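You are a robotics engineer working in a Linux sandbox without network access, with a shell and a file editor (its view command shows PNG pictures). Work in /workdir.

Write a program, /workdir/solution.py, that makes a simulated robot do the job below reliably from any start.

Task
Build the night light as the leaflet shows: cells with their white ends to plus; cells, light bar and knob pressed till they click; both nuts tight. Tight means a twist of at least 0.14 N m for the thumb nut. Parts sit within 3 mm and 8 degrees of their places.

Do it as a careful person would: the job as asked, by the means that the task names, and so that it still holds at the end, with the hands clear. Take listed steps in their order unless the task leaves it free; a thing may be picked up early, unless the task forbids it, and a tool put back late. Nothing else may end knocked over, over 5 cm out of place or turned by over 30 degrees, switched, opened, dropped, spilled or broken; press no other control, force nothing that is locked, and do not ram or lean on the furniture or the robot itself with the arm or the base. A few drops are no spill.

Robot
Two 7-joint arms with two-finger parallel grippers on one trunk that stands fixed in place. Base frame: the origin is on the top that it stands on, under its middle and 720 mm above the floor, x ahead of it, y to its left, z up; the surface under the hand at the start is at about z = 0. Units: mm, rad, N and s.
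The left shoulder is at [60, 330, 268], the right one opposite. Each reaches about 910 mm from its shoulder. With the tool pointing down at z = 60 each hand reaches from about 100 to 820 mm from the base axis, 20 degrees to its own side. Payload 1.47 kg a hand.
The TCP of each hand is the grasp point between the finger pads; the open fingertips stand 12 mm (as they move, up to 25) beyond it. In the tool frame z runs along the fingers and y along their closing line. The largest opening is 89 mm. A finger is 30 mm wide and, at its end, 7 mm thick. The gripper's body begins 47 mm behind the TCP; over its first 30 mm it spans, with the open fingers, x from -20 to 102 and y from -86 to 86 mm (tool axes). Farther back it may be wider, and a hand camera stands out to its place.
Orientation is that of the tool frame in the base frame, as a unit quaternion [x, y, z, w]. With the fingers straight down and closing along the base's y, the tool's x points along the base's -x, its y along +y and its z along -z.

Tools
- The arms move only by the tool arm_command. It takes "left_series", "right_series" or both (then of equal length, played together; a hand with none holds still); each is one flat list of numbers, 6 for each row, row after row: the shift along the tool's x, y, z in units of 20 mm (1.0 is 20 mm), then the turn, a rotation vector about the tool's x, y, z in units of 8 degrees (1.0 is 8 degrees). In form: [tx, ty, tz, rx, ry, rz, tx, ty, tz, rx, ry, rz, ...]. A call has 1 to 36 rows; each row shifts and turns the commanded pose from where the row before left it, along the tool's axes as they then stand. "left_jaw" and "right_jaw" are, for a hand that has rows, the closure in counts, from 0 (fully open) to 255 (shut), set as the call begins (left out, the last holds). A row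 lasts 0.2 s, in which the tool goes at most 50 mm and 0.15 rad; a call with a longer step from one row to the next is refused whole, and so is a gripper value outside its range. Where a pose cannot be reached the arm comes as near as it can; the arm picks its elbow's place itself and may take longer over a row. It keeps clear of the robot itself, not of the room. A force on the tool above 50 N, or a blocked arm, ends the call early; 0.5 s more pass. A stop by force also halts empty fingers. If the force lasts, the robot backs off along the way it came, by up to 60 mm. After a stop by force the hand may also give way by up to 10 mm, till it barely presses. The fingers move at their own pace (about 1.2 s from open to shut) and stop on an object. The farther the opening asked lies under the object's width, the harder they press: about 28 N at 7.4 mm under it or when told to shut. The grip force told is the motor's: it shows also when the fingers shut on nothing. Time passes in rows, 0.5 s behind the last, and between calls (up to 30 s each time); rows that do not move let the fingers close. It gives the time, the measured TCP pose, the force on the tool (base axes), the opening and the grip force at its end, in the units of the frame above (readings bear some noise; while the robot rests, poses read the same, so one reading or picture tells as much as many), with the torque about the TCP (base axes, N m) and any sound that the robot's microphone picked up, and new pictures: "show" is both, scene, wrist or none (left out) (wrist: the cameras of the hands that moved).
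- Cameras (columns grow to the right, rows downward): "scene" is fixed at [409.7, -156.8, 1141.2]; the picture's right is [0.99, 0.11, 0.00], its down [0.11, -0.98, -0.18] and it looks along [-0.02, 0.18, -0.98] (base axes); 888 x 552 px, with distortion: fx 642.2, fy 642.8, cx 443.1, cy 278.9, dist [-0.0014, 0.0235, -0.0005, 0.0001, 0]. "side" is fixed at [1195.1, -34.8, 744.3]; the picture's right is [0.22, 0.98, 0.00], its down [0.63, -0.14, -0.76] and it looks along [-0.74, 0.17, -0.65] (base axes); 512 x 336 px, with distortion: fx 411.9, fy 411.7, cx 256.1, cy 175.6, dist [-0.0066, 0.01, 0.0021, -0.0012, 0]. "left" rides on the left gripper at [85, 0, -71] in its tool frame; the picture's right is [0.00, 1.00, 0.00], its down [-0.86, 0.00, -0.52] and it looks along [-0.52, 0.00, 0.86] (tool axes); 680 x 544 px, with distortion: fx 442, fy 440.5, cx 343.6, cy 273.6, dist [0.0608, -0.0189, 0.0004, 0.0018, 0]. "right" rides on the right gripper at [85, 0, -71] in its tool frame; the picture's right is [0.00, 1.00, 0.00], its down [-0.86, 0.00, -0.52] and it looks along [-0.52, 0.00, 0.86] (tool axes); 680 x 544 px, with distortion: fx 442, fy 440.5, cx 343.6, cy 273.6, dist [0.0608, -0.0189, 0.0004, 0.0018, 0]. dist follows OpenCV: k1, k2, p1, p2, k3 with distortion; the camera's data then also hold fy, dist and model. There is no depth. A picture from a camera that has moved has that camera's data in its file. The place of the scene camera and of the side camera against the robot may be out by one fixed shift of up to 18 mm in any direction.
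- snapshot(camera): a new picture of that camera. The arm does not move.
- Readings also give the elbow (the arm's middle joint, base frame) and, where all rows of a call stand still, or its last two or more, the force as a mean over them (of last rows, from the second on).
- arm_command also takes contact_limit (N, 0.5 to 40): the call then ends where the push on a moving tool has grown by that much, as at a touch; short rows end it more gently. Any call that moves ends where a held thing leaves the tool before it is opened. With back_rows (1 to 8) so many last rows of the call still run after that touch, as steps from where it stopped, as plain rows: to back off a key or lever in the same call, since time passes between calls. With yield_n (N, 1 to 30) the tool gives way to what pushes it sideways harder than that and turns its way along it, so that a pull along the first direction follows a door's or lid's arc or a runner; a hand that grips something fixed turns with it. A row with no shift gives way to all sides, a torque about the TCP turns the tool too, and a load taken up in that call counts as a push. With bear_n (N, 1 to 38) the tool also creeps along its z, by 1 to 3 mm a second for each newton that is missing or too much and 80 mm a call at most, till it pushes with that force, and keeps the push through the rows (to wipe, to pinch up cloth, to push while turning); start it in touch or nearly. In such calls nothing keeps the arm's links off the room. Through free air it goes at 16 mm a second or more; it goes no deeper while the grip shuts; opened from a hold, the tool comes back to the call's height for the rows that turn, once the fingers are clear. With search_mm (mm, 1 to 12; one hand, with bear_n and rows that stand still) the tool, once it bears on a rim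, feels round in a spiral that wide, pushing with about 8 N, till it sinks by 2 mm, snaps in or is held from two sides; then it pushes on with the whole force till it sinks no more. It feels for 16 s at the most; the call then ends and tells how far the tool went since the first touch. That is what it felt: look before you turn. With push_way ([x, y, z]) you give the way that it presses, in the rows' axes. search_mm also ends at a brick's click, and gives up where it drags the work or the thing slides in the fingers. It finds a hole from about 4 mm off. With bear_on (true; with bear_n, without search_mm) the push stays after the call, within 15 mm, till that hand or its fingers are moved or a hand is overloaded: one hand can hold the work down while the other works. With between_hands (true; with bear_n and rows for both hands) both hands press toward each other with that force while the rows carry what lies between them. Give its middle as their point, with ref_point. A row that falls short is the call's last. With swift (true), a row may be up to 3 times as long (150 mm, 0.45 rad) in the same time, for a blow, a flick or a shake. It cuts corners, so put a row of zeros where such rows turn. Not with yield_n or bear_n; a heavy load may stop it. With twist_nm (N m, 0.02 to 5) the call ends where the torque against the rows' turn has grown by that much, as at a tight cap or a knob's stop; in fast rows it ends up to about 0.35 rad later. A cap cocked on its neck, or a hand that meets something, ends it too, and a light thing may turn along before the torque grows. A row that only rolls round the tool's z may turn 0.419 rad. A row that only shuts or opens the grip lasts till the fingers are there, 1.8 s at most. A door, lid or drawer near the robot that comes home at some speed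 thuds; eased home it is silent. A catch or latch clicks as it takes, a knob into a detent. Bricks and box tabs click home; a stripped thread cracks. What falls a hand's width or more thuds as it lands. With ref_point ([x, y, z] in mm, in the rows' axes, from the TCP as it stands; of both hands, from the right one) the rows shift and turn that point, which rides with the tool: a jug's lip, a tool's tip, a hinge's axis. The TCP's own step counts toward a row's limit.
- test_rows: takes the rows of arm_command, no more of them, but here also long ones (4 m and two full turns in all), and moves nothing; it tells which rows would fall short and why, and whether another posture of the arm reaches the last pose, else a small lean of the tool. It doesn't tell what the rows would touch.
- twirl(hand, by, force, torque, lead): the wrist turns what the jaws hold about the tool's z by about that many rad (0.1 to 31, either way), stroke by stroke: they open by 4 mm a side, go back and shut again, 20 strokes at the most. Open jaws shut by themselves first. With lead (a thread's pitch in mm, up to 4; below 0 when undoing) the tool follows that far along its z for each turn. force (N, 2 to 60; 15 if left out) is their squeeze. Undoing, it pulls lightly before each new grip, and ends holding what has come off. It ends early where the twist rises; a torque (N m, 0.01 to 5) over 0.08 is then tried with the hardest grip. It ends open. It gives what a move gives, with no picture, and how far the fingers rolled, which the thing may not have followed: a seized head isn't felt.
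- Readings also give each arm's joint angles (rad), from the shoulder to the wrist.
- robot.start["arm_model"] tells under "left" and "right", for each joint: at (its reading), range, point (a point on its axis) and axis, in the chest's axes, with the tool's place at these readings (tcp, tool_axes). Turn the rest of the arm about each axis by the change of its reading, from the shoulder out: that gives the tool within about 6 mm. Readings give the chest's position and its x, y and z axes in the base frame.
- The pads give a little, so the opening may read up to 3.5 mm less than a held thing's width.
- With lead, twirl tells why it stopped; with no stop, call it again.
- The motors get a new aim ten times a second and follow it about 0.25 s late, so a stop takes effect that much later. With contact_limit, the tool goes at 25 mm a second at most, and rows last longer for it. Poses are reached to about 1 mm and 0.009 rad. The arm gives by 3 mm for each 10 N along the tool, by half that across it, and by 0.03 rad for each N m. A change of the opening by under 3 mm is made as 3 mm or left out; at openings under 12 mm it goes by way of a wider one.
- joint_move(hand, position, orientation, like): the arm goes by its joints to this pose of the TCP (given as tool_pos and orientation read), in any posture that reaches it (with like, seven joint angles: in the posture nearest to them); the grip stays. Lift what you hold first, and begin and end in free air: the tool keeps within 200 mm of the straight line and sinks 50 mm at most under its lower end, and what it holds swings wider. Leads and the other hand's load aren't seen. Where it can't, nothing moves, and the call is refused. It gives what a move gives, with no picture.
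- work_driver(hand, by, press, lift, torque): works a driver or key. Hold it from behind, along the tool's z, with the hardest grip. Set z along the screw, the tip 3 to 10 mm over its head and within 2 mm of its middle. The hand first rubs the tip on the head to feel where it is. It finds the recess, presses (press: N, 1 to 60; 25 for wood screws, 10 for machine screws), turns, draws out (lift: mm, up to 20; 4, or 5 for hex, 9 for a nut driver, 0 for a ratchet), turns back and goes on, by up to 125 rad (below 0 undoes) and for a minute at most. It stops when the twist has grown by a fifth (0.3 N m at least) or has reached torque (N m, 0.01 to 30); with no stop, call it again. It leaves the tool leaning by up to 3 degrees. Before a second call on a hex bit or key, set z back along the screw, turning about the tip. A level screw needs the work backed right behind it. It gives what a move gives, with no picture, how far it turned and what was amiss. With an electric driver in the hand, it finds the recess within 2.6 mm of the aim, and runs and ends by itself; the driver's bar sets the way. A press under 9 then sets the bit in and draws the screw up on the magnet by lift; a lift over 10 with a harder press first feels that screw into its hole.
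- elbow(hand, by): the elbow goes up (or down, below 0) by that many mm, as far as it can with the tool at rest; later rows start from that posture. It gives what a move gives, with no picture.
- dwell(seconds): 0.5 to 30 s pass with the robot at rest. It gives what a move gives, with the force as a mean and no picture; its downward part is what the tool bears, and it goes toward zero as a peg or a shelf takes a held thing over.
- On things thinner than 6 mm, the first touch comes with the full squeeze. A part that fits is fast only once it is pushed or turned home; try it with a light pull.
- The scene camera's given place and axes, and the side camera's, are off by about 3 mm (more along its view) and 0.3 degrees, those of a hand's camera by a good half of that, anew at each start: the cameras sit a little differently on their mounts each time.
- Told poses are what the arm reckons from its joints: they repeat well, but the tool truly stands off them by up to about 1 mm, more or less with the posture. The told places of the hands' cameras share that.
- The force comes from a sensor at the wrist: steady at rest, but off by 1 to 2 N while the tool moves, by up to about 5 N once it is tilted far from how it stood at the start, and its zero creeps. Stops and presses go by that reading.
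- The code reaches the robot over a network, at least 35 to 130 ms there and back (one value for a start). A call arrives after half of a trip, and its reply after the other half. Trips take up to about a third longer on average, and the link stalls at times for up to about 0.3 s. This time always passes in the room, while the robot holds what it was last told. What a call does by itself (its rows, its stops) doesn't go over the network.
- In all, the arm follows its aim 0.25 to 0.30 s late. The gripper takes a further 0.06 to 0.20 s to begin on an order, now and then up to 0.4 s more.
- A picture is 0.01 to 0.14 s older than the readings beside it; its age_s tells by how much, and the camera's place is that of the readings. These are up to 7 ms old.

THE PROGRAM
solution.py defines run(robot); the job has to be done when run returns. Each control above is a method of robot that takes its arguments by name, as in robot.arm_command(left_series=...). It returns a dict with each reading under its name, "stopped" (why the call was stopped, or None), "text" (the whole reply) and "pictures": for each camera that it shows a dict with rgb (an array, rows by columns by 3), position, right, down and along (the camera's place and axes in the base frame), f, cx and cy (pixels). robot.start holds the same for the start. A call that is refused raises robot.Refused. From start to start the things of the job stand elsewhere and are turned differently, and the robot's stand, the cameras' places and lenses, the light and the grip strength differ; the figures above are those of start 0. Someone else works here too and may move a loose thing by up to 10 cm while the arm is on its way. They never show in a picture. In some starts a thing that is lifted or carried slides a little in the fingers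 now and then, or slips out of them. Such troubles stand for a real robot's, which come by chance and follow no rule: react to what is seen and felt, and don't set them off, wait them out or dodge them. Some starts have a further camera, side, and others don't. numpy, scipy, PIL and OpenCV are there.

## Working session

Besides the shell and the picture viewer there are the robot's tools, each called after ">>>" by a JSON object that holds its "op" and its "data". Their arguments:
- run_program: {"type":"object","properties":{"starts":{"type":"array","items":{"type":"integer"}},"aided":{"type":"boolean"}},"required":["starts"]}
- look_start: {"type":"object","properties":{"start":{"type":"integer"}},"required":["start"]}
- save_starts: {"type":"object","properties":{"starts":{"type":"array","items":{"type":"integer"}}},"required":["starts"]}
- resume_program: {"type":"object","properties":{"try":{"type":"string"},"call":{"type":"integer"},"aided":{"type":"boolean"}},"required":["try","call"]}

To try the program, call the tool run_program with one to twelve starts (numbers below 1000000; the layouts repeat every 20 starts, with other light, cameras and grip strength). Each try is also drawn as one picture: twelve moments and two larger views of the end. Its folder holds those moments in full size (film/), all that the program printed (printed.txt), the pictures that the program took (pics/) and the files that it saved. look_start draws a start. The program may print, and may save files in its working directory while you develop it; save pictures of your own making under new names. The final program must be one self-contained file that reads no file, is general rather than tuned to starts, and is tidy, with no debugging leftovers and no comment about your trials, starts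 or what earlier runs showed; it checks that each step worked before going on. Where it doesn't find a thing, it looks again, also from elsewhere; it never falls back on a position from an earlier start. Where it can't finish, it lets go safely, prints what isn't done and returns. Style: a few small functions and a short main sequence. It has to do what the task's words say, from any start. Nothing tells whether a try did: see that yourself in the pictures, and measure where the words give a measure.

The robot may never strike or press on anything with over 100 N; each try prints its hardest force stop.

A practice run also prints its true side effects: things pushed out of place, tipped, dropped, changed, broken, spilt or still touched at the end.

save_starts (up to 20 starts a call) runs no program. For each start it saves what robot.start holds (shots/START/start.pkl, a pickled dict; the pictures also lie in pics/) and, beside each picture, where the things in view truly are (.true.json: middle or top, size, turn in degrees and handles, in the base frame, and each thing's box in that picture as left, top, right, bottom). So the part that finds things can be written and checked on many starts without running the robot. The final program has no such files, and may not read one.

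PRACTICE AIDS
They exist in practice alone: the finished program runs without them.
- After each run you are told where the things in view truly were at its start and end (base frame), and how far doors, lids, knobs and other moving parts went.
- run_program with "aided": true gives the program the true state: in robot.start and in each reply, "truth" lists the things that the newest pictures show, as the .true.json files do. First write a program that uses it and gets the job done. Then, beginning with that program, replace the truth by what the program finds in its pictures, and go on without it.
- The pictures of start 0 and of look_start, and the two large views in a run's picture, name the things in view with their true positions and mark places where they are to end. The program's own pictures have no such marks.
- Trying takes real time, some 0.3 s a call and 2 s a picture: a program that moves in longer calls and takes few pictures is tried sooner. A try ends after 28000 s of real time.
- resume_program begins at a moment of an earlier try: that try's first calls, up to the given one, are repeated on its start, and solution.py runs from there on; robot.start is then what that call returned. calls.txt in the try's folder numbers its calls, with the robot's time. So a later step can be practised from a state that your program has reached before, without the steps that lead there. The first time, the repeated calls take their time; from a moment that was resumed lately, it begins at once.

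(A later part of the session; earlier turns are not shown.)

```bash
cd /workdir; cat src/d_arm.py src/e_bench.py
```

```text
# -------------------------------------------------------------------------------------------------------------- arms

CAMERA = pose((85, 0, -70.5), (0, -0.5433, 0)) @ pose(turn=(0, 0, pi / 2))
JOINT_GIVE = 1e-3 / np.array([1500, 1500, 1000, 1000, 1000, 800, 800])
TOOL_GIVE = np.diag([0.15, 0.15, 0.3])
ROW_UNITS = np.repeat([20, np.radians(8)], 3)
STILL = np.zeros(6)
LINK_RADIUS = 55


class Trouble(Exception):
    """A step did not work out."""


class Arm:
    """An arm with its gripper and camera. aim is the pose that it was last told; grasp, the held part's in the tool."""

    def __init__(self, robot, side):
        self.robot, self.side, self.inward = robot, side, 1 if side == "right" else -1
        self.model = {key: np.array(value, float) for key, value in robot.start["arm_model"][side].items()}
        self.chest = pose(robot.start["chest position"])
        self.shoulder = apply(self.chest, self.model["point"][0])
        self.flange = pose(self.model["tcp"], Rotation.from_matrix(self.model["tool_axes"].T).as_rotvec())
        self.camera, self.clicks, self.zero = CAMERA, 0, np.zeros(3)
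        self.held = self.grasp = self.taken_at = None
        self.read(robot.start)
        self.aim, self.parking = self.tool, downward((260, -470 * self.inward, 420), -0.6 * self.inward)
        self.parked_joints = self.solve(self.parking, self.rough_joints(self.parking, 1.2))
        self.parked_links = self.links(self.parked_joints)

    def chain(self, joints):
        """The joints' points and axes, and the tool's frame, at these angles."""
        frame, points, axes = self.chest, [], []
        for point, axis, angle in zip(self.model["point"], self.model["axis"], joints - self.model["at"]):
            points.append(apply(frame, point))
            axes.append(frame[:3, :3] @ axis)
            frame = frame @ pose(point, axis * angle) @ pose(-point)
        return np.array(points), np.array(axes), frame @ self.flange

    def rough_joints(self, goal, swing):
        """Joint angles that roughly point the arm at the goal, with the shoulder swung inward by so much."""
        offset = goal[:3, 3] - 250 * goal[:3, 2] - self.shoulder
        bearing = np.arctan2(offset[1], offset[0])
        return np.array([self.inward * bearing + swing, 0.2, -swing, 2, 0, 1, self.inward * (bearing - yaw_of(goal))])

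    def solve(self, goal, like):
        """The joint angles that reach the goal, like the given ones and with the same first angle, or None."""
        joints = like.copy()
        for _ in range(25):
            points, axes, tool = self.chain(joints)
            error = np.r_[(goal - tool)[:3, 3] / 300, turn_of(goal @ inv(tool))]
            if norm(error) < 1e-3:
                joints[6] = (joints[6] + pi) % (2 * pi) - pi
                low, high = self.model["range"].T
                return joints if (joints > low + 0.12).all() and (joints < high - 0.12).all() and joints[3] > 0.7 else None
            rates = np.hstack([np.cross(axes, tool[:3, 3] - points) / 300, axes])[1:]
            step = np.linalg.solve(rates @ rates.T + 1e-3 * np.eye(6), rates @ error)
            joints[1:] += step / max(1, norm(step) / 0.7)
        return None

    def lifted(self, tool, joints, floor):
        """Postures like the given one that have the tool higher and higher up, and above the floor, or drawn back."""
        lifts = np.unique(np.maximum((0, 40, 90, 160, 240, 330), floor - tool[2, 3]))
        postures = [self.solve(raised(tool, lift), joints) if lift else joints for lift in lifts]
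        return [posture for posture in (*postures, self.solve(tool @ pose((0, 0, -90)), joints)) if posture is not None]

    def nudged(self, joints, dice):
        return np.clip(joints + dice.normal(0, 0.35, 7), *(self.model["range"] + (0.2, -0.2)).T)

    def links(self, joints):
        """The middles of balls of LINK_RADIUS that cover the arm from the shoulder to the wrist."""
        points, axes, _ = self.chain(joints)
        shoulder, elbow, wrist = points[[1, 3, 5]]
        housing = shoulder + 70 * self.inward * axes[1]
        return np.vstack([np.linspace(housing, points[2], 5), np.linspace(elbow, wrist, 6),
                          *(points[n] + np.outer((-45, 45), axes[n]) for n in (3, 5))])

    def hand(self, tool, gap=None):
        """The gripper, and what it holds, with the tool at this frame."""
        held = [Thing(self.held.kind, tool @ self.grasp)] if self.held else []
        return [Thing(hand_kind(round(self.gap if gap is None else gap)), tool), *held]

    def read(self, reply):
        """Takes in a reply, and tells whether the call was stopped."""
        turn = Rotation.from_quat(reply[self.side + "_orientation"]).as_rotvec()
        self.reply, self.tool = reply, pose(reply[self.side + "_tool_pos"], turn)
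        self.joints, self.force, self.moment, self.gap = (
            np.array(reply[self.side + key]) for key in ("_joint angles", "_ft_force", "_moment", "_finger_gap"))
        self.gap, self.clicks = float(self.gap), self.clicks + reply["text"].count("snap")
        if reply["stopped"]:
            self.aim = self.tool
        if self.held and "left the tool" in str(reply["stopped"]):
            lost, self.held = self.held, None
            lost.frame = raised(self.tool @ self.grasp, (self.taken_at - self.tool)[2, 3])
            raise Trouble(f"the {lost.kind.name} slipped out of the fingers")
        return bool(reply["stopped"])

    def send(self, rows, gap=None, **options):
        """Plays rows of shifts in mm and turns in rad."""
        if gap is not None:
            options[self.side + "_jaw"] = round(255 * (1 - min(gap / OPEN, 1)))
        series = (np.array(rows) / ROW_UNITS).ravel().tolist()
        return any(self.read(self.robot.arm_command(**{self.side + "_series": series[n:n + 216]}, **options))
                   for n in range(0, len(series), 216))

    def move(self, goal, step=10, **options):
        """Moves the tool straight to the goal, so many mm a row, and tells whether it was stopped."""
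        change, self.aim = inv(self.aim) @ goal, goal
        count = int(max(norm(change[:3, 3]) / step, norm(turn_of(change)) / 0.1)) + 1
        shift, turn = change[:3, 3] / count, turn_of(change) / count
        return self.send([np.r_[apply(pose(turn=-n * turn), shift), turn] for n in range(count)] + [STILL], **options)

    def swing(self, joints, goal):
        """Goes by the joints to the goal in that posture, or else straight if it is near. Tells whether it was stopped."""
        place, orientation = goal[:3, 3].tolist(), Rotation.from_matrix(goal[:3, :3]).as_quat().tolist()
        try:
            reply = self.robot.joint_move(hand=self.side, position=place, orientation=orientation, like=joints.tolist())
        except self.robot.Refused:
            if abs(joints - self.joints).max() > 0.6:
                raise Trouble("the arm found no way")
            return self.move(goal)
        self.aim = goal
        return self.read(reply)

    def look(self):
        self.send([STILL], show="wrist")
        picture = self.reply["pictures"][self.side]
        axes = np.column_stack([picture[key] for key in ("right", "down", "along")]) @ CAMERA[:3, :3].T
        self.tool = pose(self.tool[:3, 3], Rotation.from_matrix(axes).as_rotvec())
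        return View(picture, self.tool @ self.camera, self.hand(self.tool))

    def grip(self, gap):
        self.send([STILL], gap)

    def reach(self, goal):
        """Moves to a goal close by through free air, and takes out what the arm lags behind."""
        self.move(goal)
        for _ in range(3):
            miss = (goal - self.tool)[:3, 3]
            if norm(miss) > 4:
                raise Trouble("the arm fell short")
            if norm(miss[:2]) > 0.45:
                self.move(moved(self.aim, 0.7 * miss))
        self.zero = self.force

    def touch(self, shift):
        """Moves slowly by the shift, and tells whether the tool met something."""
        return self.move(moved(self.aim, shift), 2, contact_limit=4)

    def push(self, force):
        """Bears straight down with this force, allowing for how the arm gives."""
        points, axes, tool = self.chain(self.joints)
        rates = np.cross(axes, tool[:3, 3] - points)
        give = rates.T * JOINT_GIVE @ rates + tool[:3, :3] @ TOOL_GIVE @ tool[:3, :3].T
        self.move(moved(self.aim, give @ np.clip(self.force - self.zero - (0, 0, force), -10, 40)), 1.5)

    def roll(self, angle, step=0.4, **options):
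        """Turns the tool about its own axis, and tells whether it was stopped."""
        count, self.aim = int(abs(angle) / step) + 1, self.aim @ pose(turn=(0, 0, angle))
        return self.send([(0, 0, 0, 0, 0, angle / count)] * count, **options)

    def calibrate(self, views):
        """Corrects the camera's place on the hand from where the open fingers show in these views."""
        tools = [view.hand[0].frame for view in views]
        for view, tool in zip(views, tools):
            view.frame, view.hand = CAMERA, []
        fingers, _ = fit(OPEN_FINGERS, np.eye(4), stiffness((3, 3, 3), (1e-5,) * 3), views, [], (5, 4, 3, 2, 1, 0.6))
        self.camera = moved(CAMERA, -fingers[:3, 3])
        for view, tool in zip(views, tools):
            view.frame, view.hand = tool @ self.camera, self.hand(tool)


# ------------------------------------------------------------------------------------------------------------- bench

SURVEY_TURNS = (0, 0.5, -0.5)
SURVEY_SPOTS = [(230, 130, 430), (520, 150, 380)]


class Bench:
    """The two arms, the things known to be on the table, and the parts among them that are built onto the base."""

    def __init__(self, robot):
        self.arms = [Arm(robot, "right"), Arm(robot, "left")]
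        self.things, self.built = [Thing(TABLE), Thing(STAND), Thing(BERTH), Thing(UNSEEN)], []
        self.out, self.board, self.base = self.arms[1], None, None
        self.setbacks, self.dice = 0, np.random.default_rng(0)

    def whim(self):
        """A random cost that grows with the setbacks, so that what failed is not tried the same way again."""
        return self.dice.random() * min(self.setbacks, 3)

    def others(self, *things):
        """The things on the table but these."""
        return [thing for thing in self.things if thing not in (*things, *(arm.held for arm in self.arms))]

    def loose(self, kind):
        return [thing for thing in self.others(*self.built) if thing.kind is kind]

    def room(self, parts, limit, *ignored):
        """How far the parts are from the things on the table, up to the limit."""
        for part, thing in product(parts, self.others(*ignored)):
            limit = part.room_to(thing, limit)
        return limit

    def partner(self, arm):
        return self.arms[arm is self.arms[0]]

    def link_room(self, arm, joints, other_links=None):
        """How far the arm's links are from the tall things and from the other arm's, which is parked if not told."""
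        tall = [apply(thing.frame, thing.kind.surface) for thing in self.things if thing.kind in (STAND, LEAFLET, UNSEEN)]
        links, other_links = arm.links(joints), self.partner(arm).parked_links if other_links is None else other_links
        return min(cdist(links, np.vstack(tall)).min(), cdist(links, other_links).min() - LINK_RADIUS) - LINK_RADIUS

    def posture(self, arm, tool):
        """Joint angles that reach the tool frame with the links clear, or None."""
        best, most = None, 8
        for swing in (0, 0.3, 0.6, 0.9, 1.2, -0.3, -0.6):
            joints = arm.solve(tool, arm.rough_joints(tool, swing))
            room = -1 if joints is None else self.link_room(arm, joints)
            if room > most:
                best, most = joints, room
            if most > 35 or (best is None and joints is None and swing > 0):
                break
        return best

    def strain(self, arm, tool, lift=90):
        """The cost of reaching the tool frame: for a stretched or folded elbow, a wound-up wrist and near obstacles."""
        joints = self.posture(arm, tool)
        if joints is None or arm.solve(raised(tool, lift), joints) is None:
            return np.inf
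        cramped = max(0, 35 - self.link_room(arm, joints))
        return 5 * max(0, 1.5 - joints[3]) + 10 * max(0, joints[3] - 2.8) + abs(joints[6]) / 5 + cramped / 6

    def rooms(self, arm, joints):
        """How far the hand and the links are from everything in this posture, with the other arm where it is now."""
        hand, other = arm.hand(arm.chain(joints)[2]), self.partner(arm)
        limit = min(part.room_to(thing, 15) for part, thing in product(hand, other.hand(other.tool)))
        return np.array([self.room(hand, limit), self.link_room(arm, joints, other.links(other.joints))])

    def is_clear(self, arm, route, margins):
        legs = sorted(zip(route, route[1:]), key=lambda leg: -norm(leg[1] - leg[0]))
        return all((self.rooms(arm, joints) >= margins).all() for start, end in legs
                   for joints in np.linspace(start, end, int(abs(end - start).max() / 0.06) + 3)[1:-1])

    def route(self, arm, goal):
        """Postures that lead to the goal clear of everything: up, across and down, or else by some posture aside."""
        start, end = arm.joints, arm.parked_joints if goal is arm.parking else self.posture(arm, goal)
        if end is None:
            raise Trouble("a pose is out of reach")
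        floor = 100 if norm((goal - arm.tool)[:2, 3]) > 80 else 0
        ups, downs = arm.lifted(arm.tool, start, floor), arm.lifted(goal, end, floor)
        pairs = sorted(product(range(len(ups)), range(len(downs))), key=sum)
        routes = [[start, ups[up], downs[down], end] for up, down in pairs]
        detours = [[start, up, arm.nudged((up + down) / 2, self.dice), down, end] for _, up, down, _ in routes * 8]
        rooms = np.minimum(self.rooms(arm, start), self.rooms(arm, end))
        for wanted, route in [*product((15, 6), routes), *product([10], detours)]:
            if self.is_clear(arm, route, np.minimum(np.minimum(rooms, 1.3 * rooms), wanted) - 2):
                return route
        raise Trouble("no clear way was found")

    def follow(self, arm, goal):
        route = self.route(arm, goal)
        steps = [joints for start, end in zip(route, route[1:]) if start is not end
                 for joints in np.linspace(start, end, int(abs(end - start)[:6].max() / 0.8) + 2)[1:]]
        for joints in steps:
            if arm.swing(joints, goal if joints is steps[-1] else arm.chain(joints)[2]):
                raise Trouble("the arm was stopped on its way")

    def park(self):
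        if self.out:
            self.follow(self.out, self.out.parking)
        self.out = None

    def travel(self, arm, goal):
        """Takes the tool to the goal, with the other arm out of the way."""
        if self.out is not arm:
            self.park()
        self.out = arm
        self.follow(arm, goal)

    def look_from(self, arm, tool):
        self.travel(arm, tool)
        if arm.gap < OPEN - 1:
            arm.grip(OPEN)
        return arm.look()

    def survey(self, turn=0.0):
        """Views of the whole table from high up, by the cameras of the empty hands."""
        views = []
        for arm in (arm for arm in self.arms if not arm.held):
            own = []
            for x, y, z in SURVEY_SPOTS:
                tool = downward((x + 40 * abs(turn), -y * arm.inward, z), turn * arm.inward, 0.54)
                own.append(self.look_from(arm, tool))
            if arm.camera is CAMERA:
                arm.calibrate(own)
            views += own
        return views

    def take_stock(self):
        """Finds the board, the leaflet and all parts, and looks closer at the parts that are in doubt."""
        for arm in self.arms:
            arm.move(raised(arm.tool, max(0, 380 - arm.tool[2, 3])), 30)
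        views, supports, fixtures = [], {}, self.things[:-1]
        for turn in SURVEY_TURNS:
            views += self.survey(turn)
            self.board, support = search(BOARD, views, fixtures)[0]
            if support > LIKELY - 0.1:
                break
        else:
            raise Trouble("the board was not found")
        align(views, self.board, fixtures)
        self.things = [*fixtures, self.board]
        for kind in (LEAFLET, BASE, *PARTS):
            thing, supports[thing] = search(kind, views, self.things)[0]
            self.things.append(thing)
        self.base = self.loose(BASE)[0]
        self.locate(self.base)
        for part in (thing for thing in supports if thing.kind in PARTS and supports[thing] < SURE):
            try:
                self.locate(part)
            except Trouble:
                self.things.remove(part)

    def next_part(self, kind):
        """The topmost loose part of this kind. One that has not been seen so far is searched for again."""
        if not self.loose(kind):
            self.things.append(search(kind, self.survey(), self.things)[0][0])
        return max(self.loose(kind), key=lambda thing: thing.middle[2])

    def build_in(self, thing):
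        """Notes that the part is in its place. With the cover on, the base hides what is under it."""
        self.built.append(thing)
        if thing.kind is COVER:
            self.things, self.built, self.base.kind = self.others(*self.built), [], COVERED_BASE

    def viewpoint(self, thing, earlier):
        """The best arm and tool frame for a close look at the thing, from another side than the earlier views."""
        options = []
        for arm, extra, tilt, yaw in product(self.arms, (0, 70, 150), (0, -0.3, 0.3), np.arange(12) * pi / 6):
            distance = 150 + thing.kind.radius + extra
            tool = downward(thing.middle, yaw, tilt) @ pose(-apply(CAMERA, (0, 0, distance)))
            alike = max([0, *(abs(view.frame[:3, 0] @ tool[:3, 1] + 0.1) for view in earlier)])
            cost = extra / 70 + 2 * abs(tilt) + 6 * alike + 2 * (arm is not self.out) + norm(turn_of(inv(arm.tool) @ tool)) / 3
            cost += self.whim()
            options += [] if arm.held else [(cost, arm, tool)]
        best = (99, None, None)
        for cost, arm, tool in sorted(options, key=first):
            if cost < best[0] and self.room(arm.hand(tool, OPEN), 20) >= 20:
                eye, points = apply(tool, CAMERA[:3, 3]), apply(thing.frame, thing.kind.surface[::7])
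                hidden = np.any([other.kind.crossed(other.local(eye), other.local(points), -1)
                                 for other in self.others(thing, self.base, *self.built)], 0)
                best = min(best, (cost + 6 * hidden.mean() + self.strain(arm, tool, 50) / 2, arm, tool), key=first)
        if best[1] is None:
            raise Trouble(f"the {thing.kind.name} cannot be looked at")
        return best[1:]

    def look_at(self, thing, views):
        return [*views, self.look_from(*self.viewpoint(thing, views))]

    def on_base(self, thing):
        return (abs(self.base.local(thing.middle)[:2]) < BASE.half[:2]).all() and thing.kind in PARTS

    def shift(self, thing, frame):
        """Notes that the thing is at this frame. All that is on the base goes along with it."""
        change = frame @ inv(thing.frame)
        for part in [thing, *filter(self.on_base, self.others() if thing is self.base else ())]:
            part.frame = change @ part.frame

    def refit(self, thing, views, guesses=(), reaches=(5, 3, 1.5, 0.8)):
        """Measures the thing anew, and tells whether the views show it."""
        if thing in (self.board, self.base):
            self.shift(thing, pose((*thing.frame[:2, 3], thing.kind.level), (0, 0, yaw_of(thing.frame))))
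        found, support = settle(thing.kind, [thing.frame, *guesses], views, self.others(thing), reaches)
        if thing.kind is KNOB and hole_vote(found, views) < 0:
            found, support = settle(KNOB, [found.frame @ KNOB_FLIP], views, self.others(thing), reaches)
        if thing.kind in SMALL:
            found.frame = levelled(found.frame, thing.kind.middle, 0 if thing.kind is CELL else 2)
        if support > LIKELY:
            self.shift(thing, found.frame)
        return support > LIKELY

    def rest_guesses(self, thing):
        """Other ways in which a part may lie on its spot, at its height or on what is under it."""
        floor, flips = floor_under(thing.middle, [self.board]), BOTH_WAYS[:1 + (thing.kind is CELL)]
        spot = pose((0, 0, floor), (0, 0, np.arctan2(thing.frame[1, 0], thing.frame[0, 0])))
        rests = [spot @ flip @ rest for rest in thing.kind.rests for flip in flips]
        return [moved(rest, (thing.middle - apply(rest, thing.kind.middle)) * (1, 1, kept))
                for rest in rests for kept in (1, 0) if thing is not self.base]

    def measure(self, thing):
        """Looks at the thing and its neighbours from two sides or more; returns the views, and whether they show it."""
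        views = self.look_at(thing, self.look_at(thing, []))
        for other in self.others(thing, *self.built):
            if other.kind in (BOARD, self.base.kind, BAR, CELL, KNOB) and other.room_to(thing, 30) < 30:
                self.refit(other, views)
        seen = self.refit(thing, views, self.rest_guesses(thing))
        if seen and thing.kind in (KNOB, NUT) and lean_of(thing.frame) > 0.25:
            views = self.look_at(thing, self.look_at(thing, views))
            seen = self.refit(thing, views, self.rest_guesses(thing))
        return views, seen

    def locate(self, thing):
        """Measures the thing; where it is not seen, searches for it nearby and then all over the table."""
        views, seen = self.measure(thing)
        if not seen and self.on_base(thing):
            self.locate(self.base)
            views, seen = self.measure(thing)
        for turn in () if seen else (None, *SURVEY_TURNS[::-1]):
            views, tried = views if turn is None else self.survey(turn), []
            others = self.others(thing, *(self.built if thing is self.base else ()))
            for found, support in search(thing.kind, views, others):
                if support > LIKELY - 0.1 and all(norm(found.middle - place) > 15 for place in tried):
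                    tried.append(found.middle)
                    self.shift(thing, found.frame)
                    if self.measure(thing)[1]:
                        return
        if not seen:
            raise Trouble(f"the {thing.kind.name} was not found")
```

```bash
cd /workdir; cat src/f_steps.py
```

```text
# ---------------------------------------------------------------------------------------------------------- handling

def grips(width, height, beyond, offsets=(0,), tilts=(0,), rolls=(0,), yaws=(0, pi)):
    """Grips across a part, as cost, width and tool frame; the fingertips go so far beyond a point at that height."""
    def grip(yaw, offset, tilt, roll):
        aside = np.clip(offset, -12, 12)
        point = apply(pose(turn=(0, 0, yaw)), (offset - aside, 0, height))
        depth = beyond + 0.27 * width * abs(roll) - tip_reach(width)
        tool = downward(point, yaw, tilt) @ pose(turn=(roll, 0, 0)) @ pose((aside, 0, depth))
        return abs(offset) / 15 + 4 * abs(tilt) + 3 * abs(roll), width, tool

    return [grip(*choice) for choice in product(yaws, offsets, tilts, rolls)]


def either_way(*values):
    return [0, *values, *-np.array(values)]


def righting_grips(width, height):
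    """Grips on a round part from any side, costed by how far from upright the hand can set it down."""
    return [(abs(offset) / 15 + 15 * max(0, tilt - 1.15, -0.7 - tilt), *grips(width, height, 4, [offset], [tilt])[0][1:])
            for offset, tilt in product(either_way(4, 8), np.arange(-2.8, 3.3, 0.2))]


def face_grips(height):
    """Grips on a panel from above, with the fingertips at that height or, at a cost, higher up."""
    return [(extra / 5, *grip[1:]) for extra in (0, 10, 18) for grip in grips(4, height + extra, 0)]


def corner_grips(kind):
    """Grips on a panel's faces, at its outermost corner in any direction."""
    frames = [pose(turn=(0, angle, 0)) for angle in np.arange(12) * pi / 6]
    corners = [kind.surface[(kind.surface @ frame[:3, 2]).argmax()] * (1, 0, 1) for frame in frames]
    return [(3, 4, pose(corner) @ frame @ grip) for corner, frame in zip(corners, frames) for _, _, grip in grips(4, 0, 18)]


def passing_grips(flip, width, height, beyond):
    """Grips near either end of a part that lies overturned so, which leave its middle free for the other hand."""
    options = grips(width, height, beyond, (55, -55), rolls=either_way(0.25))
    return [(cost, width, inv(flip) @ grip) for cost, _, grip in options]


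# turns leave a part the same; grips serve to build it in, spare grips only to move it to a free spot, and passing grips
# to hand it over; entry is how far above its seat it may first meet something, and slack how far it rests unpressed.
Handling = namedtuple("Handling", "turns entry slack grips spare passing", defaults=[[]])
ROUND = [pose(turn=(0, 0, angle)) for angle in np.arange(24) * pi / 12]
ROLLED = [pose((0, 0, 6.9), (angle, 0, 0)) @ pose((0, 0, -6.9)) for angle in either_way(0.15)]
TAB_GRIPS = [(4 * lift, TAB, face @ pose(turn=(pi / 2, 0, 0)) @ downward((0, -9, lift - 2 + tip_reach(TAB)), yaw))
             for lift, face, yaw in product((0.5, 1.2, 1.9), BOTH_WAYS, (pi / 2, -pi / 2))]
HANDLING = {
    CELL: Handling(ROLLED, 13, 8.5, grips(13.8, 6.9, 3.5, either_way(6, 12), either_way(0.15, 0.3)), [
        *grips(13.8, 6.9, 3.5, either_way(18, 26), either_way(0.3)), *grips(13.8, 6.9, -0.5, either_way(8), (0.4, -0.4)),
        *grips(49, 6.9, 3.5, either_way(4, 9), either_way(0.25, 0.5), yaws=(pi / 2, -pi / 2))]),
    BAR: Handling(BOTH_WAYS, 8, 6, *(grips(35.8, 9.9, 4.3, offsets, either_way(0.15), either_way(0.2, 0.4), [0])
                                     for offsets in (either_way(15, 30), either_way(45, 58, 70)[1:])),
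                  passing_grips(BAR_FLIP, 35.8, 4.9, 3.5)),
    COVER: Handling([np.eye(4)], 49, 2, grips(59, 26, 10, either_way(15)), grips(59, 30, 5, either_way(35)), [
        grip for way in zip(COVER_FLIPS, (38, 59, 38), (46, 26, 46)) for grip in passing_grips(*way, 8)]),
    NUT: Handling(ROUND, 11, 7, grips(22, 9.5, 4.5, either_way(4, 8), yaws=[0]), righting_grips(22, 9.5)),
    KNOB: Handling(ROUND, 11, 5, grips(21, 9, 4, either_way(4, 8), yaws=[0]), righting_grips(21, 8)),
    **{kind: Handling([np.eye(4)], 13, 2.5, face_grips(height), corner_grips(kind), TAB_GRIPS)
       for kind, height in zip(PANELS, (18, 55, 88))},
}
MEETING_SPOTS = [(480, 0, 170), (540, -60, 220), (440, -80, 300)]
Plan = namedtuple("Plan", "cost arm width gap grip take_turn put_turn", defaults=[None] * 6)


def rate_tool(bench, tool, gaps, thing):
    """The cost of closing the fingers with the tool at this frame, for leaning and for being near other things."""
    lean, room = pi - lean_of(tool), 4 * (lean_of(tool) > pi - 1)
    for gap, back in zip((*gaps, gaps[0]), (0, 0, 20)):
        room = room > 0.3 and bench.room([Thing(hand_kind(round(gap)), tool @ pose((0, 0, -back)))], room, thing)
    return (4 - room) ** 2 / 3 + 3 * lean + 10 * max(0, lean - 0.3) if room > 0.3 else np.inf


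def cheapest(bench, tools, gaps, thing):
    """For each arm, the cost and the index of the cheapest among these tool frames."""
    best = {arm: (np.inf, 0) for arm in bench.arms}
    rated = [(rate_tool(bench, tool, gaps, thing) + bench.whim(), n) for n, tool in enumerate(tools)]
    for (cost, n), arm in product(sorted(rated), best):
        if cost < best[arm][0]:
            best[arm] = min(best[arm], (cost + bench.strain(arm, tools[n]), n))
    return best


def plan_grip(bench, thing, choices, target=None):
    """The best of these grips for taking the thing and putting it at the target; with no target, for taking it only."""
    handling, best = HANDLING[thing.kind], Plan(np.inf)
    options = [(cost + extra, width, width + play, grip)
               for play, extra in ((13, 0), (7, 1.5)) for cost, width, grip in choices]
    for cost, width, gap, grip in sorted(options, key=first):
        if cost > best.cost:
            break
        takes = cheapest(bench, [thing.frame @ turn @ grip for turn in handling.turns], (gap, width), thing)
        puts = dict.fromkeys(takes, (0, 0))
        if target is not None and cost + min(takes.values())[0] < best.cost:
            tools = [raised(target, handling.slack) @ turn @ grip for turn in handling.turns]
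            puts = cheapest(bench, tools, (width + 8, width), thing)
        for arm in bench.arms:
            total = cost + takes[arm][0] + puts[arm][0] + 0.7 * (arm is not bench.out)
            if total < best.cost:
                best = Plan(total, arm, width, gap, grip, handling.turns[takes[arm][1]], handling.turns[puts[arm][1]])
    return best


def take(bench, thing, plan):
    """Closes the fingers on the thing, from close by and after a last look at it."""
    arm, name = plan.arm, thing.kind.name
    belief = stiffness((3, 3, 0.5), (0.01, 0.01, 0.03), arm.tool)
    thing.frame, support = fit(thing.kind, thing.frame, belief, [arm.look()], bench.others(thing))
    if support < LIKELY:
        raise Trouble(f"the {name} is not where it was")
    goal = thing.frame @ plan.take_turn @ plan.grip
    arm.reach(goal @ pose((0, 0, -26 if thing.kind in (COVER, *PANELS) else -16)))
    if arm.touch(goal[:3, 2] * (inv(arm.tool) @ goal)[2, 3]):
        arm.move(arm.aim @ pose((0, 0, -0.7)))
    deep_enough = (inv(arm.tool) @ goal)[2, 3] < 2.5
    if deep_enough:
        arm.grip(0)
    if not deep_enough or not -4 < arm.gap - plan.width < 2:
        arm.grip(plan.gap)
        arm.move(goal @ pose((0, 0, -45)))
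        raise Trouble(f"the {name} was not caught")
    in_hand = inv(arm.tool) @ thing.frame @ plan.take_turn
    arm.held, arm.taken_at = thing, arm.aim
    arm.grasp = moved(in_hand, (0, -apply(in_hand, thing.kind.middle)[1], 0))


def pick(bench, thing, plan):
    """Takes the thing and lifts it."""
    arm = plan.arm
    arm.grip(plan.gap)
    bench.travel(arm, thing.frame @ plan.take_turn @ plan.grip @ pose((0, 0, -45)))
    take(bench, thing, plan)
    arm.move(arm.aim @ pose((0, 0, -20)), 4)
    arm.move(arm.aim @ pose((0, 0, -30)))


def free_spot(bench, arm):
    """A tool frame that has the held part on a free spot of the board, as upright as the hand can turn it."""
    held, spots = Thing(arm.held.kind, arm.grasp), apply(bench.board.frame, grid(np.arange(-250, 251, 25), np.arange(-110, 111, 22), [0]))
    tilt = min(np.arange(-0.4, 0.86, 0.05), key=lambda tilt: lean_of(downward((0, 0, 0), 0, tilt) @ held.frame))
    for spot in sorted(spots, key=lambda spot: norm(spot - (440, 0, 0)) + norm(spot - arm.tool[:3, 3]) / 2):
        if bench.room([Thing(CLEARING, pose(spot))], 4) < 4:
            continue
        tools = [downward((0, 0, 0), yaw, tilt) for yaw in np.arange(12) * pi / 6]
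        for tool in sorted(tools, key=lambda tool: norm(turn_of(inv(arm.tool) @ tool))):
            lowest = min(apply(part.frame, part.kind.surface)[:, 2].min() for part in arm.hand(tool))
            tool = moved(tool, (*(spot - apply(tool, held.middle))[:2], BOARD_TOP - lowest))
            if bench.room(arm.hand(raised(tool, 8), arm.gap + 10), 7) >= 7 and bench.strain(arm, tool) < 3:
                return tool
    raise Trouble("there is no free spot")


def release(arm):
    """Opens the fingers a little and draws them back."""
    arm.held.frame, arm.held = arm.tool @ arm.grasp, None
    arm.grip(max(arm.gap + 10, 14))
    arm.move(arm.aim @ pose((0, 0, -55)))


def set_down(bench, arm, tool):
    """Lowers the held part till it rests, with the tool near this frame, and lets go."""
    bench.travel(arm, raised(tool, 35))
    arm.reach(raised(tool, 18))
    arm.touch((0, 0, -22))
    release(arm)


def rate_meeting(bench, giver, giving, taking):
    """The cost of having both tools at these frames, or infinity where the arms would come near each other."""
    arms, tools = (giver, bench.partner(giver)), (giving, taking)
    if taking[2, 2] > 0.2 or taking[1, 2] * giver.inward > -0.3:
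        return np.inf
    cost = sum(bench.strain(arm, tool) for arm, tool in zip(arms, tools))
    if cost == np.inf or cdist(*(arm.links(bench.posture(arm, tool)) for arm, tool in zip(arms, tools))).min() < 130:
        return np.inf
    hands = [Thing(hand_kind(round(OPEN)), tool) for tool in tools]
    return cost - hands[0].room_to(hands[1], 6) - bench.room([*giver.hand(giving), hands[1]], 25)


def plan_handover(bench, giver, target):
    """The best tool frame for holding an overturned part out, and the plan for the hand that takes it to the target."""
    handling, taker, options = HANDLING[giver.held.kind], bench.partner(giver), []
    plans = [Plan(bench.strain(taker, target @ turn @ grip), taker, width, width + 16, turn @ grip, np.eye(4))
             for cost, width, grip in handling.grips for turn in handling.turns if cost == 0]
    for place, yaw, lean, roll in product(MEETING_SPOTS, either_way(0.5), (pi / 4, pi / 2), np.arange(4) * pi / 2):
        giving = downward(place, yaw) @ pose(turn=(giver.inward * lean, 0, 0)) @ pose(turn=(0, 0, roll))
        for plan in plans:
            cost = plan.cost + rate_meeting(bench, giver, giving, giving @ giver.grasp @ plan.grip)
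            options.append((cost + abs(yaw) + bench.whim(), giving, plan))
    cost, giving, plan = min(options, key=first)
    if cost == np.inf:
        raise Trouble("the hands cannot meet")
    return giving, plan


def hand_over(bench, giver, target):
    """Passes an overturned part to the other hand, which takes it by its top."""
    part, (giving, plan) = giver.held, plan_handover(bench, giver, target)
    bench.travel(giver, giving)
    part.frame, taker = giver.tool @ giver.grasp, plan.arm
    try:
        taker.grip(plan.gap)
        bench.follow(taker, part.frame @ plan.grip @ pose((0, 0, -45)))
        take(bench, part, plan)
        taker.taken_at, bench.out = target @ plan.grip, taker
        release(giver)
    finally:
        idle = bench.partner(bench.out)
        bench.follow(idle, idle.parking)


def refit_held(arm, view, grasp):
    """Measures how the part sits in the fingers, which took it with this grasp."""
    kind, tool = view.hand.pop().kind, view.hand[0].frame
    along, pitch = (0.15, 0.004) if kind in (NUT, KNOB, *PANELS) else (3, 0.03)
    belief = stiffness((along, 0.4, 2), (0.1 if kind is BAR else 0.005, pitch, 0.004), tool)
    frame, support = fit(kind, tool @ grasp, belief, [view], [], (4, 2.5, 1.5, 0.8))
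    if support > LIKELY - 0.1:
        arm.grasp = inv(tool) @ frame
    view.hand.append(Thing(kind, tool @ arm.grasp))
    return support


def tap_rim(arm, tool):
    """Taps the held panel on the rim beside its slot, which shows how far it has slid in the fingers."""
    arm.reach(raised(tool, 16))
    if arm.touch((0, 0, -22)):
        arm.grasp = pose((0, 0, (arm.tool - tool)[2, 3])) @ arm.grasp
    arm.move(raised(arm.tool, 8), 4)


def put(bench, arm, anchor, seat):
    """Lowers the held part into its seat, which is given in the anchor's frame, and leaves it gripped."""
    kind, handling, grasp = arm.held.kind, HANDLING[arm.held.kind], arm.grasp

    def goal(height, side=0):
        return raised(anchor.frame @ seat @ pose((0, side, 0)) @ inv(arm.grasp), height)

    def aside():
        options = [goal(handling.entry + 30) @ pose((0, side, 0)) for side in (-45, 45)]
        return max(options, key=lambda tool: (bench.posture(arm, tool) is not None, bench.room(arm.hand(tool), 20),
                                              anchor.local(tool[:3, 3])[1]))

    for offset in sorted(grid(*[either_way(1, 2)] * 2), key=norm)[:13]:
        views = []
        for spot, reaches in ((aside, (8, 5, 3, 1.5, 0.8)), (lambda: goal(handling.entry + 14), (3, 1.5, 0.8))):
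            bench.travel(arm, spot())
            views.append(arm.look())
            refit_held(arm, views[-1], grasp)
            if not bench.refit(anchor, views, reaches=reaches) and spot is aside:
                raise Trouble(f"the {anchor.kind.name} is not where it was")
        if kind in PANELS:
            tap_rim(arm, goal(SLOT_DEPTH, 6))
        arm.reach(goal(handling.entry + 5) @ pose((*offset, 0)))
        for _ in range(3):
            arm.touch((0, 0, (goal(-3) - arm.tool)[2, 3]))
            if (arm.tool - goal(0))[2, 3] < handling.slack:
                return
            arm.push(4)
        arm.move(raised(arm.aim, handling.entry + 8), 4)
    raise Trouble(f"the {kind.name} does not go in")


def top_of(thing):
    return apply(thing.frame, thing.kind.surface)[:, 2].max()


def come_over(bench, thing, gaps, height):
    """Brings the handiest arm over the thing; returns it, and the tool frame with the fingertips at that height."""
    place = (*thing.middle[:2], height + tip_reach(gaps[1]))
    tools = [downward(place, yaw_of(bench.base.frame) + n * pi / 2) for n in range(4)]
    best = cheapest(bench, tools, gaps, thing)
    arm = min(best, key=lambda arm: best[arm][0] + 0.7 * (arm is not bench.out))
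    if best[arm][0] == np.inf:
        raise Trouble(f"the {thing.kind.name} is out of reach")
    above = raised(tools[best[arm][1]], top_of(thing) - height + 5)
    arm.grip(gaps[0])
    bench.travel(arm, raised(above, 30))
    arm.reach(above)
    return arm, tools[best[arm][1]]


def drag(bench, panel):
    """Slides a fallen panel under the fingertips to where they can get at its tab."""
    arm, tool = come_over(bench, panel, (0, 0), panel.middle[2] + 2)

    def frees_tab(shift):
        way = [Thing(part.kind, moved(part.frame, shift * share + (0, 0, 3)))
               for share in (0.25, 0.5, 0.75, 1) for part in (panel, *arm.hand(tool))]
        hands = [Thing(hand_kind(TAB + 13), way[-2].frame @ grip) for _, _, grip in TAB_GRIPS[:4]]
        return bench.room(way, 1, panel) >= 1 and any(bench.room([hand], 7, panel) >= 7 for hand in hands)

    steps = np.arange(-120, 121, 15)
    shift = next(filter(frees_tab, sorted(grid(steps, steps, [0]), key=lambda shift: norm(shift) + 20 * bench.whim())), None)
    if shift is not None and arm.touch((0, 0, (tool - arm.tool)[2, 3] - 5)):
        arm.push(8)
        arm.move(moved(arm.aim, shift), 4)
        arm.push(0)
        panel.frame = moved(panel.frame, shift)
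    arm.move(raised(arm.aim, 45))
    return shift is not None


def press(bench, thing):
    """Presses the part with shut fingers till it clicks."""
    arm, _ = come_over(bench, thing, (0, 0), top_of(thing))
    clicks = arm.clicks
    touched = arm.touch((0, 0, -10))
    for force in range(5, 45 * touched, 5):
        arm.push(force)
        if arm.clicks > clicks and force >= 20:
            break
    arm.push(5)
    arm.push(0)
    arm.move(raised(arm.aim, 45))
    return touched


def turn_nut(arm):
    """One stroke on a gripped nut, bearing on it to hold the base still. Tells whether the nut is tight."""
    arm.push(10)
    tight = arm.roll(4, 0.12, twist_nm=0.06)
    if tight:
        for force in (10, 18, 22):
            arm.push(force)
        tight = arm.roll(0.8, 0.02, twist_nm=0.2)
    arm.push(0)
    return tight


def tighten(bench, nut):
    """Screws the nut down stroke by stroke, and tells whether it came tight."""
    arm, tool = come_over(bench, nut, (32, 22), bench.base.frame[2, 3] + 54)
    tight, strokes = False, 0 if arm.touch((0, 0, (tool - arm.tool)[2, 3])) else 16
    while strokes and not tight:
        arm.roll(-2 - arm.inward * arm.joints[6])
        arm.reach(moved(arm.aim, (tool - arm.aim)[:3, 3]))
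        arm.grip(0)
        strokes = (strokes - 1) * (abs(arm.gap - 21.5) < 2)
        tight = strokes and turn_nut(arm)
        arm.grip(32)
    arm.move(raised(arm.tool, 45))
    return tight


# --------------------------------------------------------------------------------------------------------------- job

STEPS = [
    (CELL, (29.5, 18, 14.1)), (CELL, (-29.5, 18, 14.1)), (BAR, (0, 18, 23)), (COVER, (0, 18, 10)),
    (NUT, (-84, 18, 48)), (NUT, (84, 18, 48)), (KNOB, (0, -30, 13)),
    *[(kind, (0, y, 40)) for kind, y in zip(PANELS, (3, 18, 33))],
]
FASTEN = {CELL: press, BAR: press, KNOB: press, NUT: tighten}


def height_in_seat(thing, target):
    """How far the part stands above its seat; infinite where it is not in the seat's mouth, or the wrong way round."""
    miss = thing.middle - apply(target, thing.kind.middle)
    askew = min(norm(turn_of(inv(target @ turn) @ thing.frame)) for turn in HANDLING[thing.kind].turns)
    return miss[2] if norm(miss[:2]) < 2.8 and askew < 0.25 and -3 < miss[2] < HANDLING[thing.kind].slack else np.inf


def move_aside(bench, thing):
    """Takes the part to a free spot, or first the loose part that keeps the fingers from it."""
    near = [part for kind in (CELL, BAR, KNOB, NUT, COVER) for part in bench.loose(kind) if part.room_to(thing, 25) < 25]
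    for part in dict.fromkeys([thing, *sorted(near, key=lambda part: part.room_to(thing, 25))]):
        plan = plan_grip(bench, part, HANDLING[part.kind].grips + HANDLING[part.kind].spare)
        if plan.arm:
            pick(bench, part, plan)
            return set_down(bench, plan.arm, free_spot(bench, plan.arm))
        if part.kind in PANELS and abs(part.frame[2, 1]) > 0.8 and drag(bench, part):
            return None
    raise Trouble(f"no grip was found for the {thing.kind.name}")


def bring(bench, thing, seat):
    """Puts the part in its seat; where it is awkward to grip as that needs, it is only moved aside."""
    target, handling = bench.base.frame @ seat, HANDLING[thing.kind]
    plan, passing = plan_grip(bench, thing, handling.grips, target), plan_grip(bench, thing, handling.passing)
    if passing.cost + 10 < plan.cost:
        plan = passing
    elif plan.cost > (20 if thing.kind in PANELS else 5):
        if plan.cost >= plan_grip(bench, thing, handling.grips + handling.spare).cost + 5:
            return move_aside(bench, thing)
    pick(bench, thing, plan)
    if plan is passing:
        hand_over(bench, plan.arm, target)
    put(bench, bench.out, bench.base, seat @ plan.put_turn)
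    bench.out.grasp = bench.out.grasp @ inv(plan.put_turn)
    return release(bench.out)


def let_go(bench):
    """Puts a part that is still in the fingers back in its stand or where it was taken, or else down where it is."""
    arm = bench.out
    try:
        if arm and arm.held and arm.held.kind in PANELS and arm.grasp[2, 2] < -0.95:
            put(bench, arm, bench.board, pose((*STAND_PLACES[PANELS.index(arm.held.kind)], 22 - SLOT_DEPTH)))
            release(arm)
        elif arm and arm.held:
            set_down(bench, arm, arm.taken_at)
    except Trouble:
        if arm.held:
            arm.touch((0, 0, -arm.tool[2, 3]))
            release(arm)


def install(bench, kind, seat):
    """Brings a part of this kind to its seat and fastens it, till a look shows it there."""
    thing, fastened, bench.setbacks = bench.next_part(kind), False, 0
    for attempt in range(14):
        try:
            if attempt and fastened is None:
                bench.locate(bench.base)
            bench.locate(thing)
            height = height_in_seat(thing, bench.base.frame @ seat)
            if height < 2.5 and (fastened or kind not in FASTEN):
                return bench.build_in(thing)
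            if height < np.inf and kind in FASTEN:
                fastened = FASTEN[kind](bench, thing)
            else:
                fastened = False
                bring(bench, thing, seat)
        except Trouble as trouble:
            print(trouble)
            let_go(bench)
            fastened, bench.setbacks = None, bench.setbacks + 1
            if bench.setbacks > 5:
                break
    raise Trouble(f"the {kind.name} could not be put in its place")


def run(robot):
    bench, to_do = Bench(robot), list(STEPS)
    try:
        bench.take_stock()
        for kind, place in STEPS:
            install(bench, kind, pose(place))
            to_do.pop(0)
    except (Trouble, robot.Refused) as trouble:
        print(f"{trouble}; not done:", ", ".join(kind.name for kind, _ in to_do))
        let_go(bench)
    try:
        bench.park()
    except Trouble as trouble:
        print(trouble)
```

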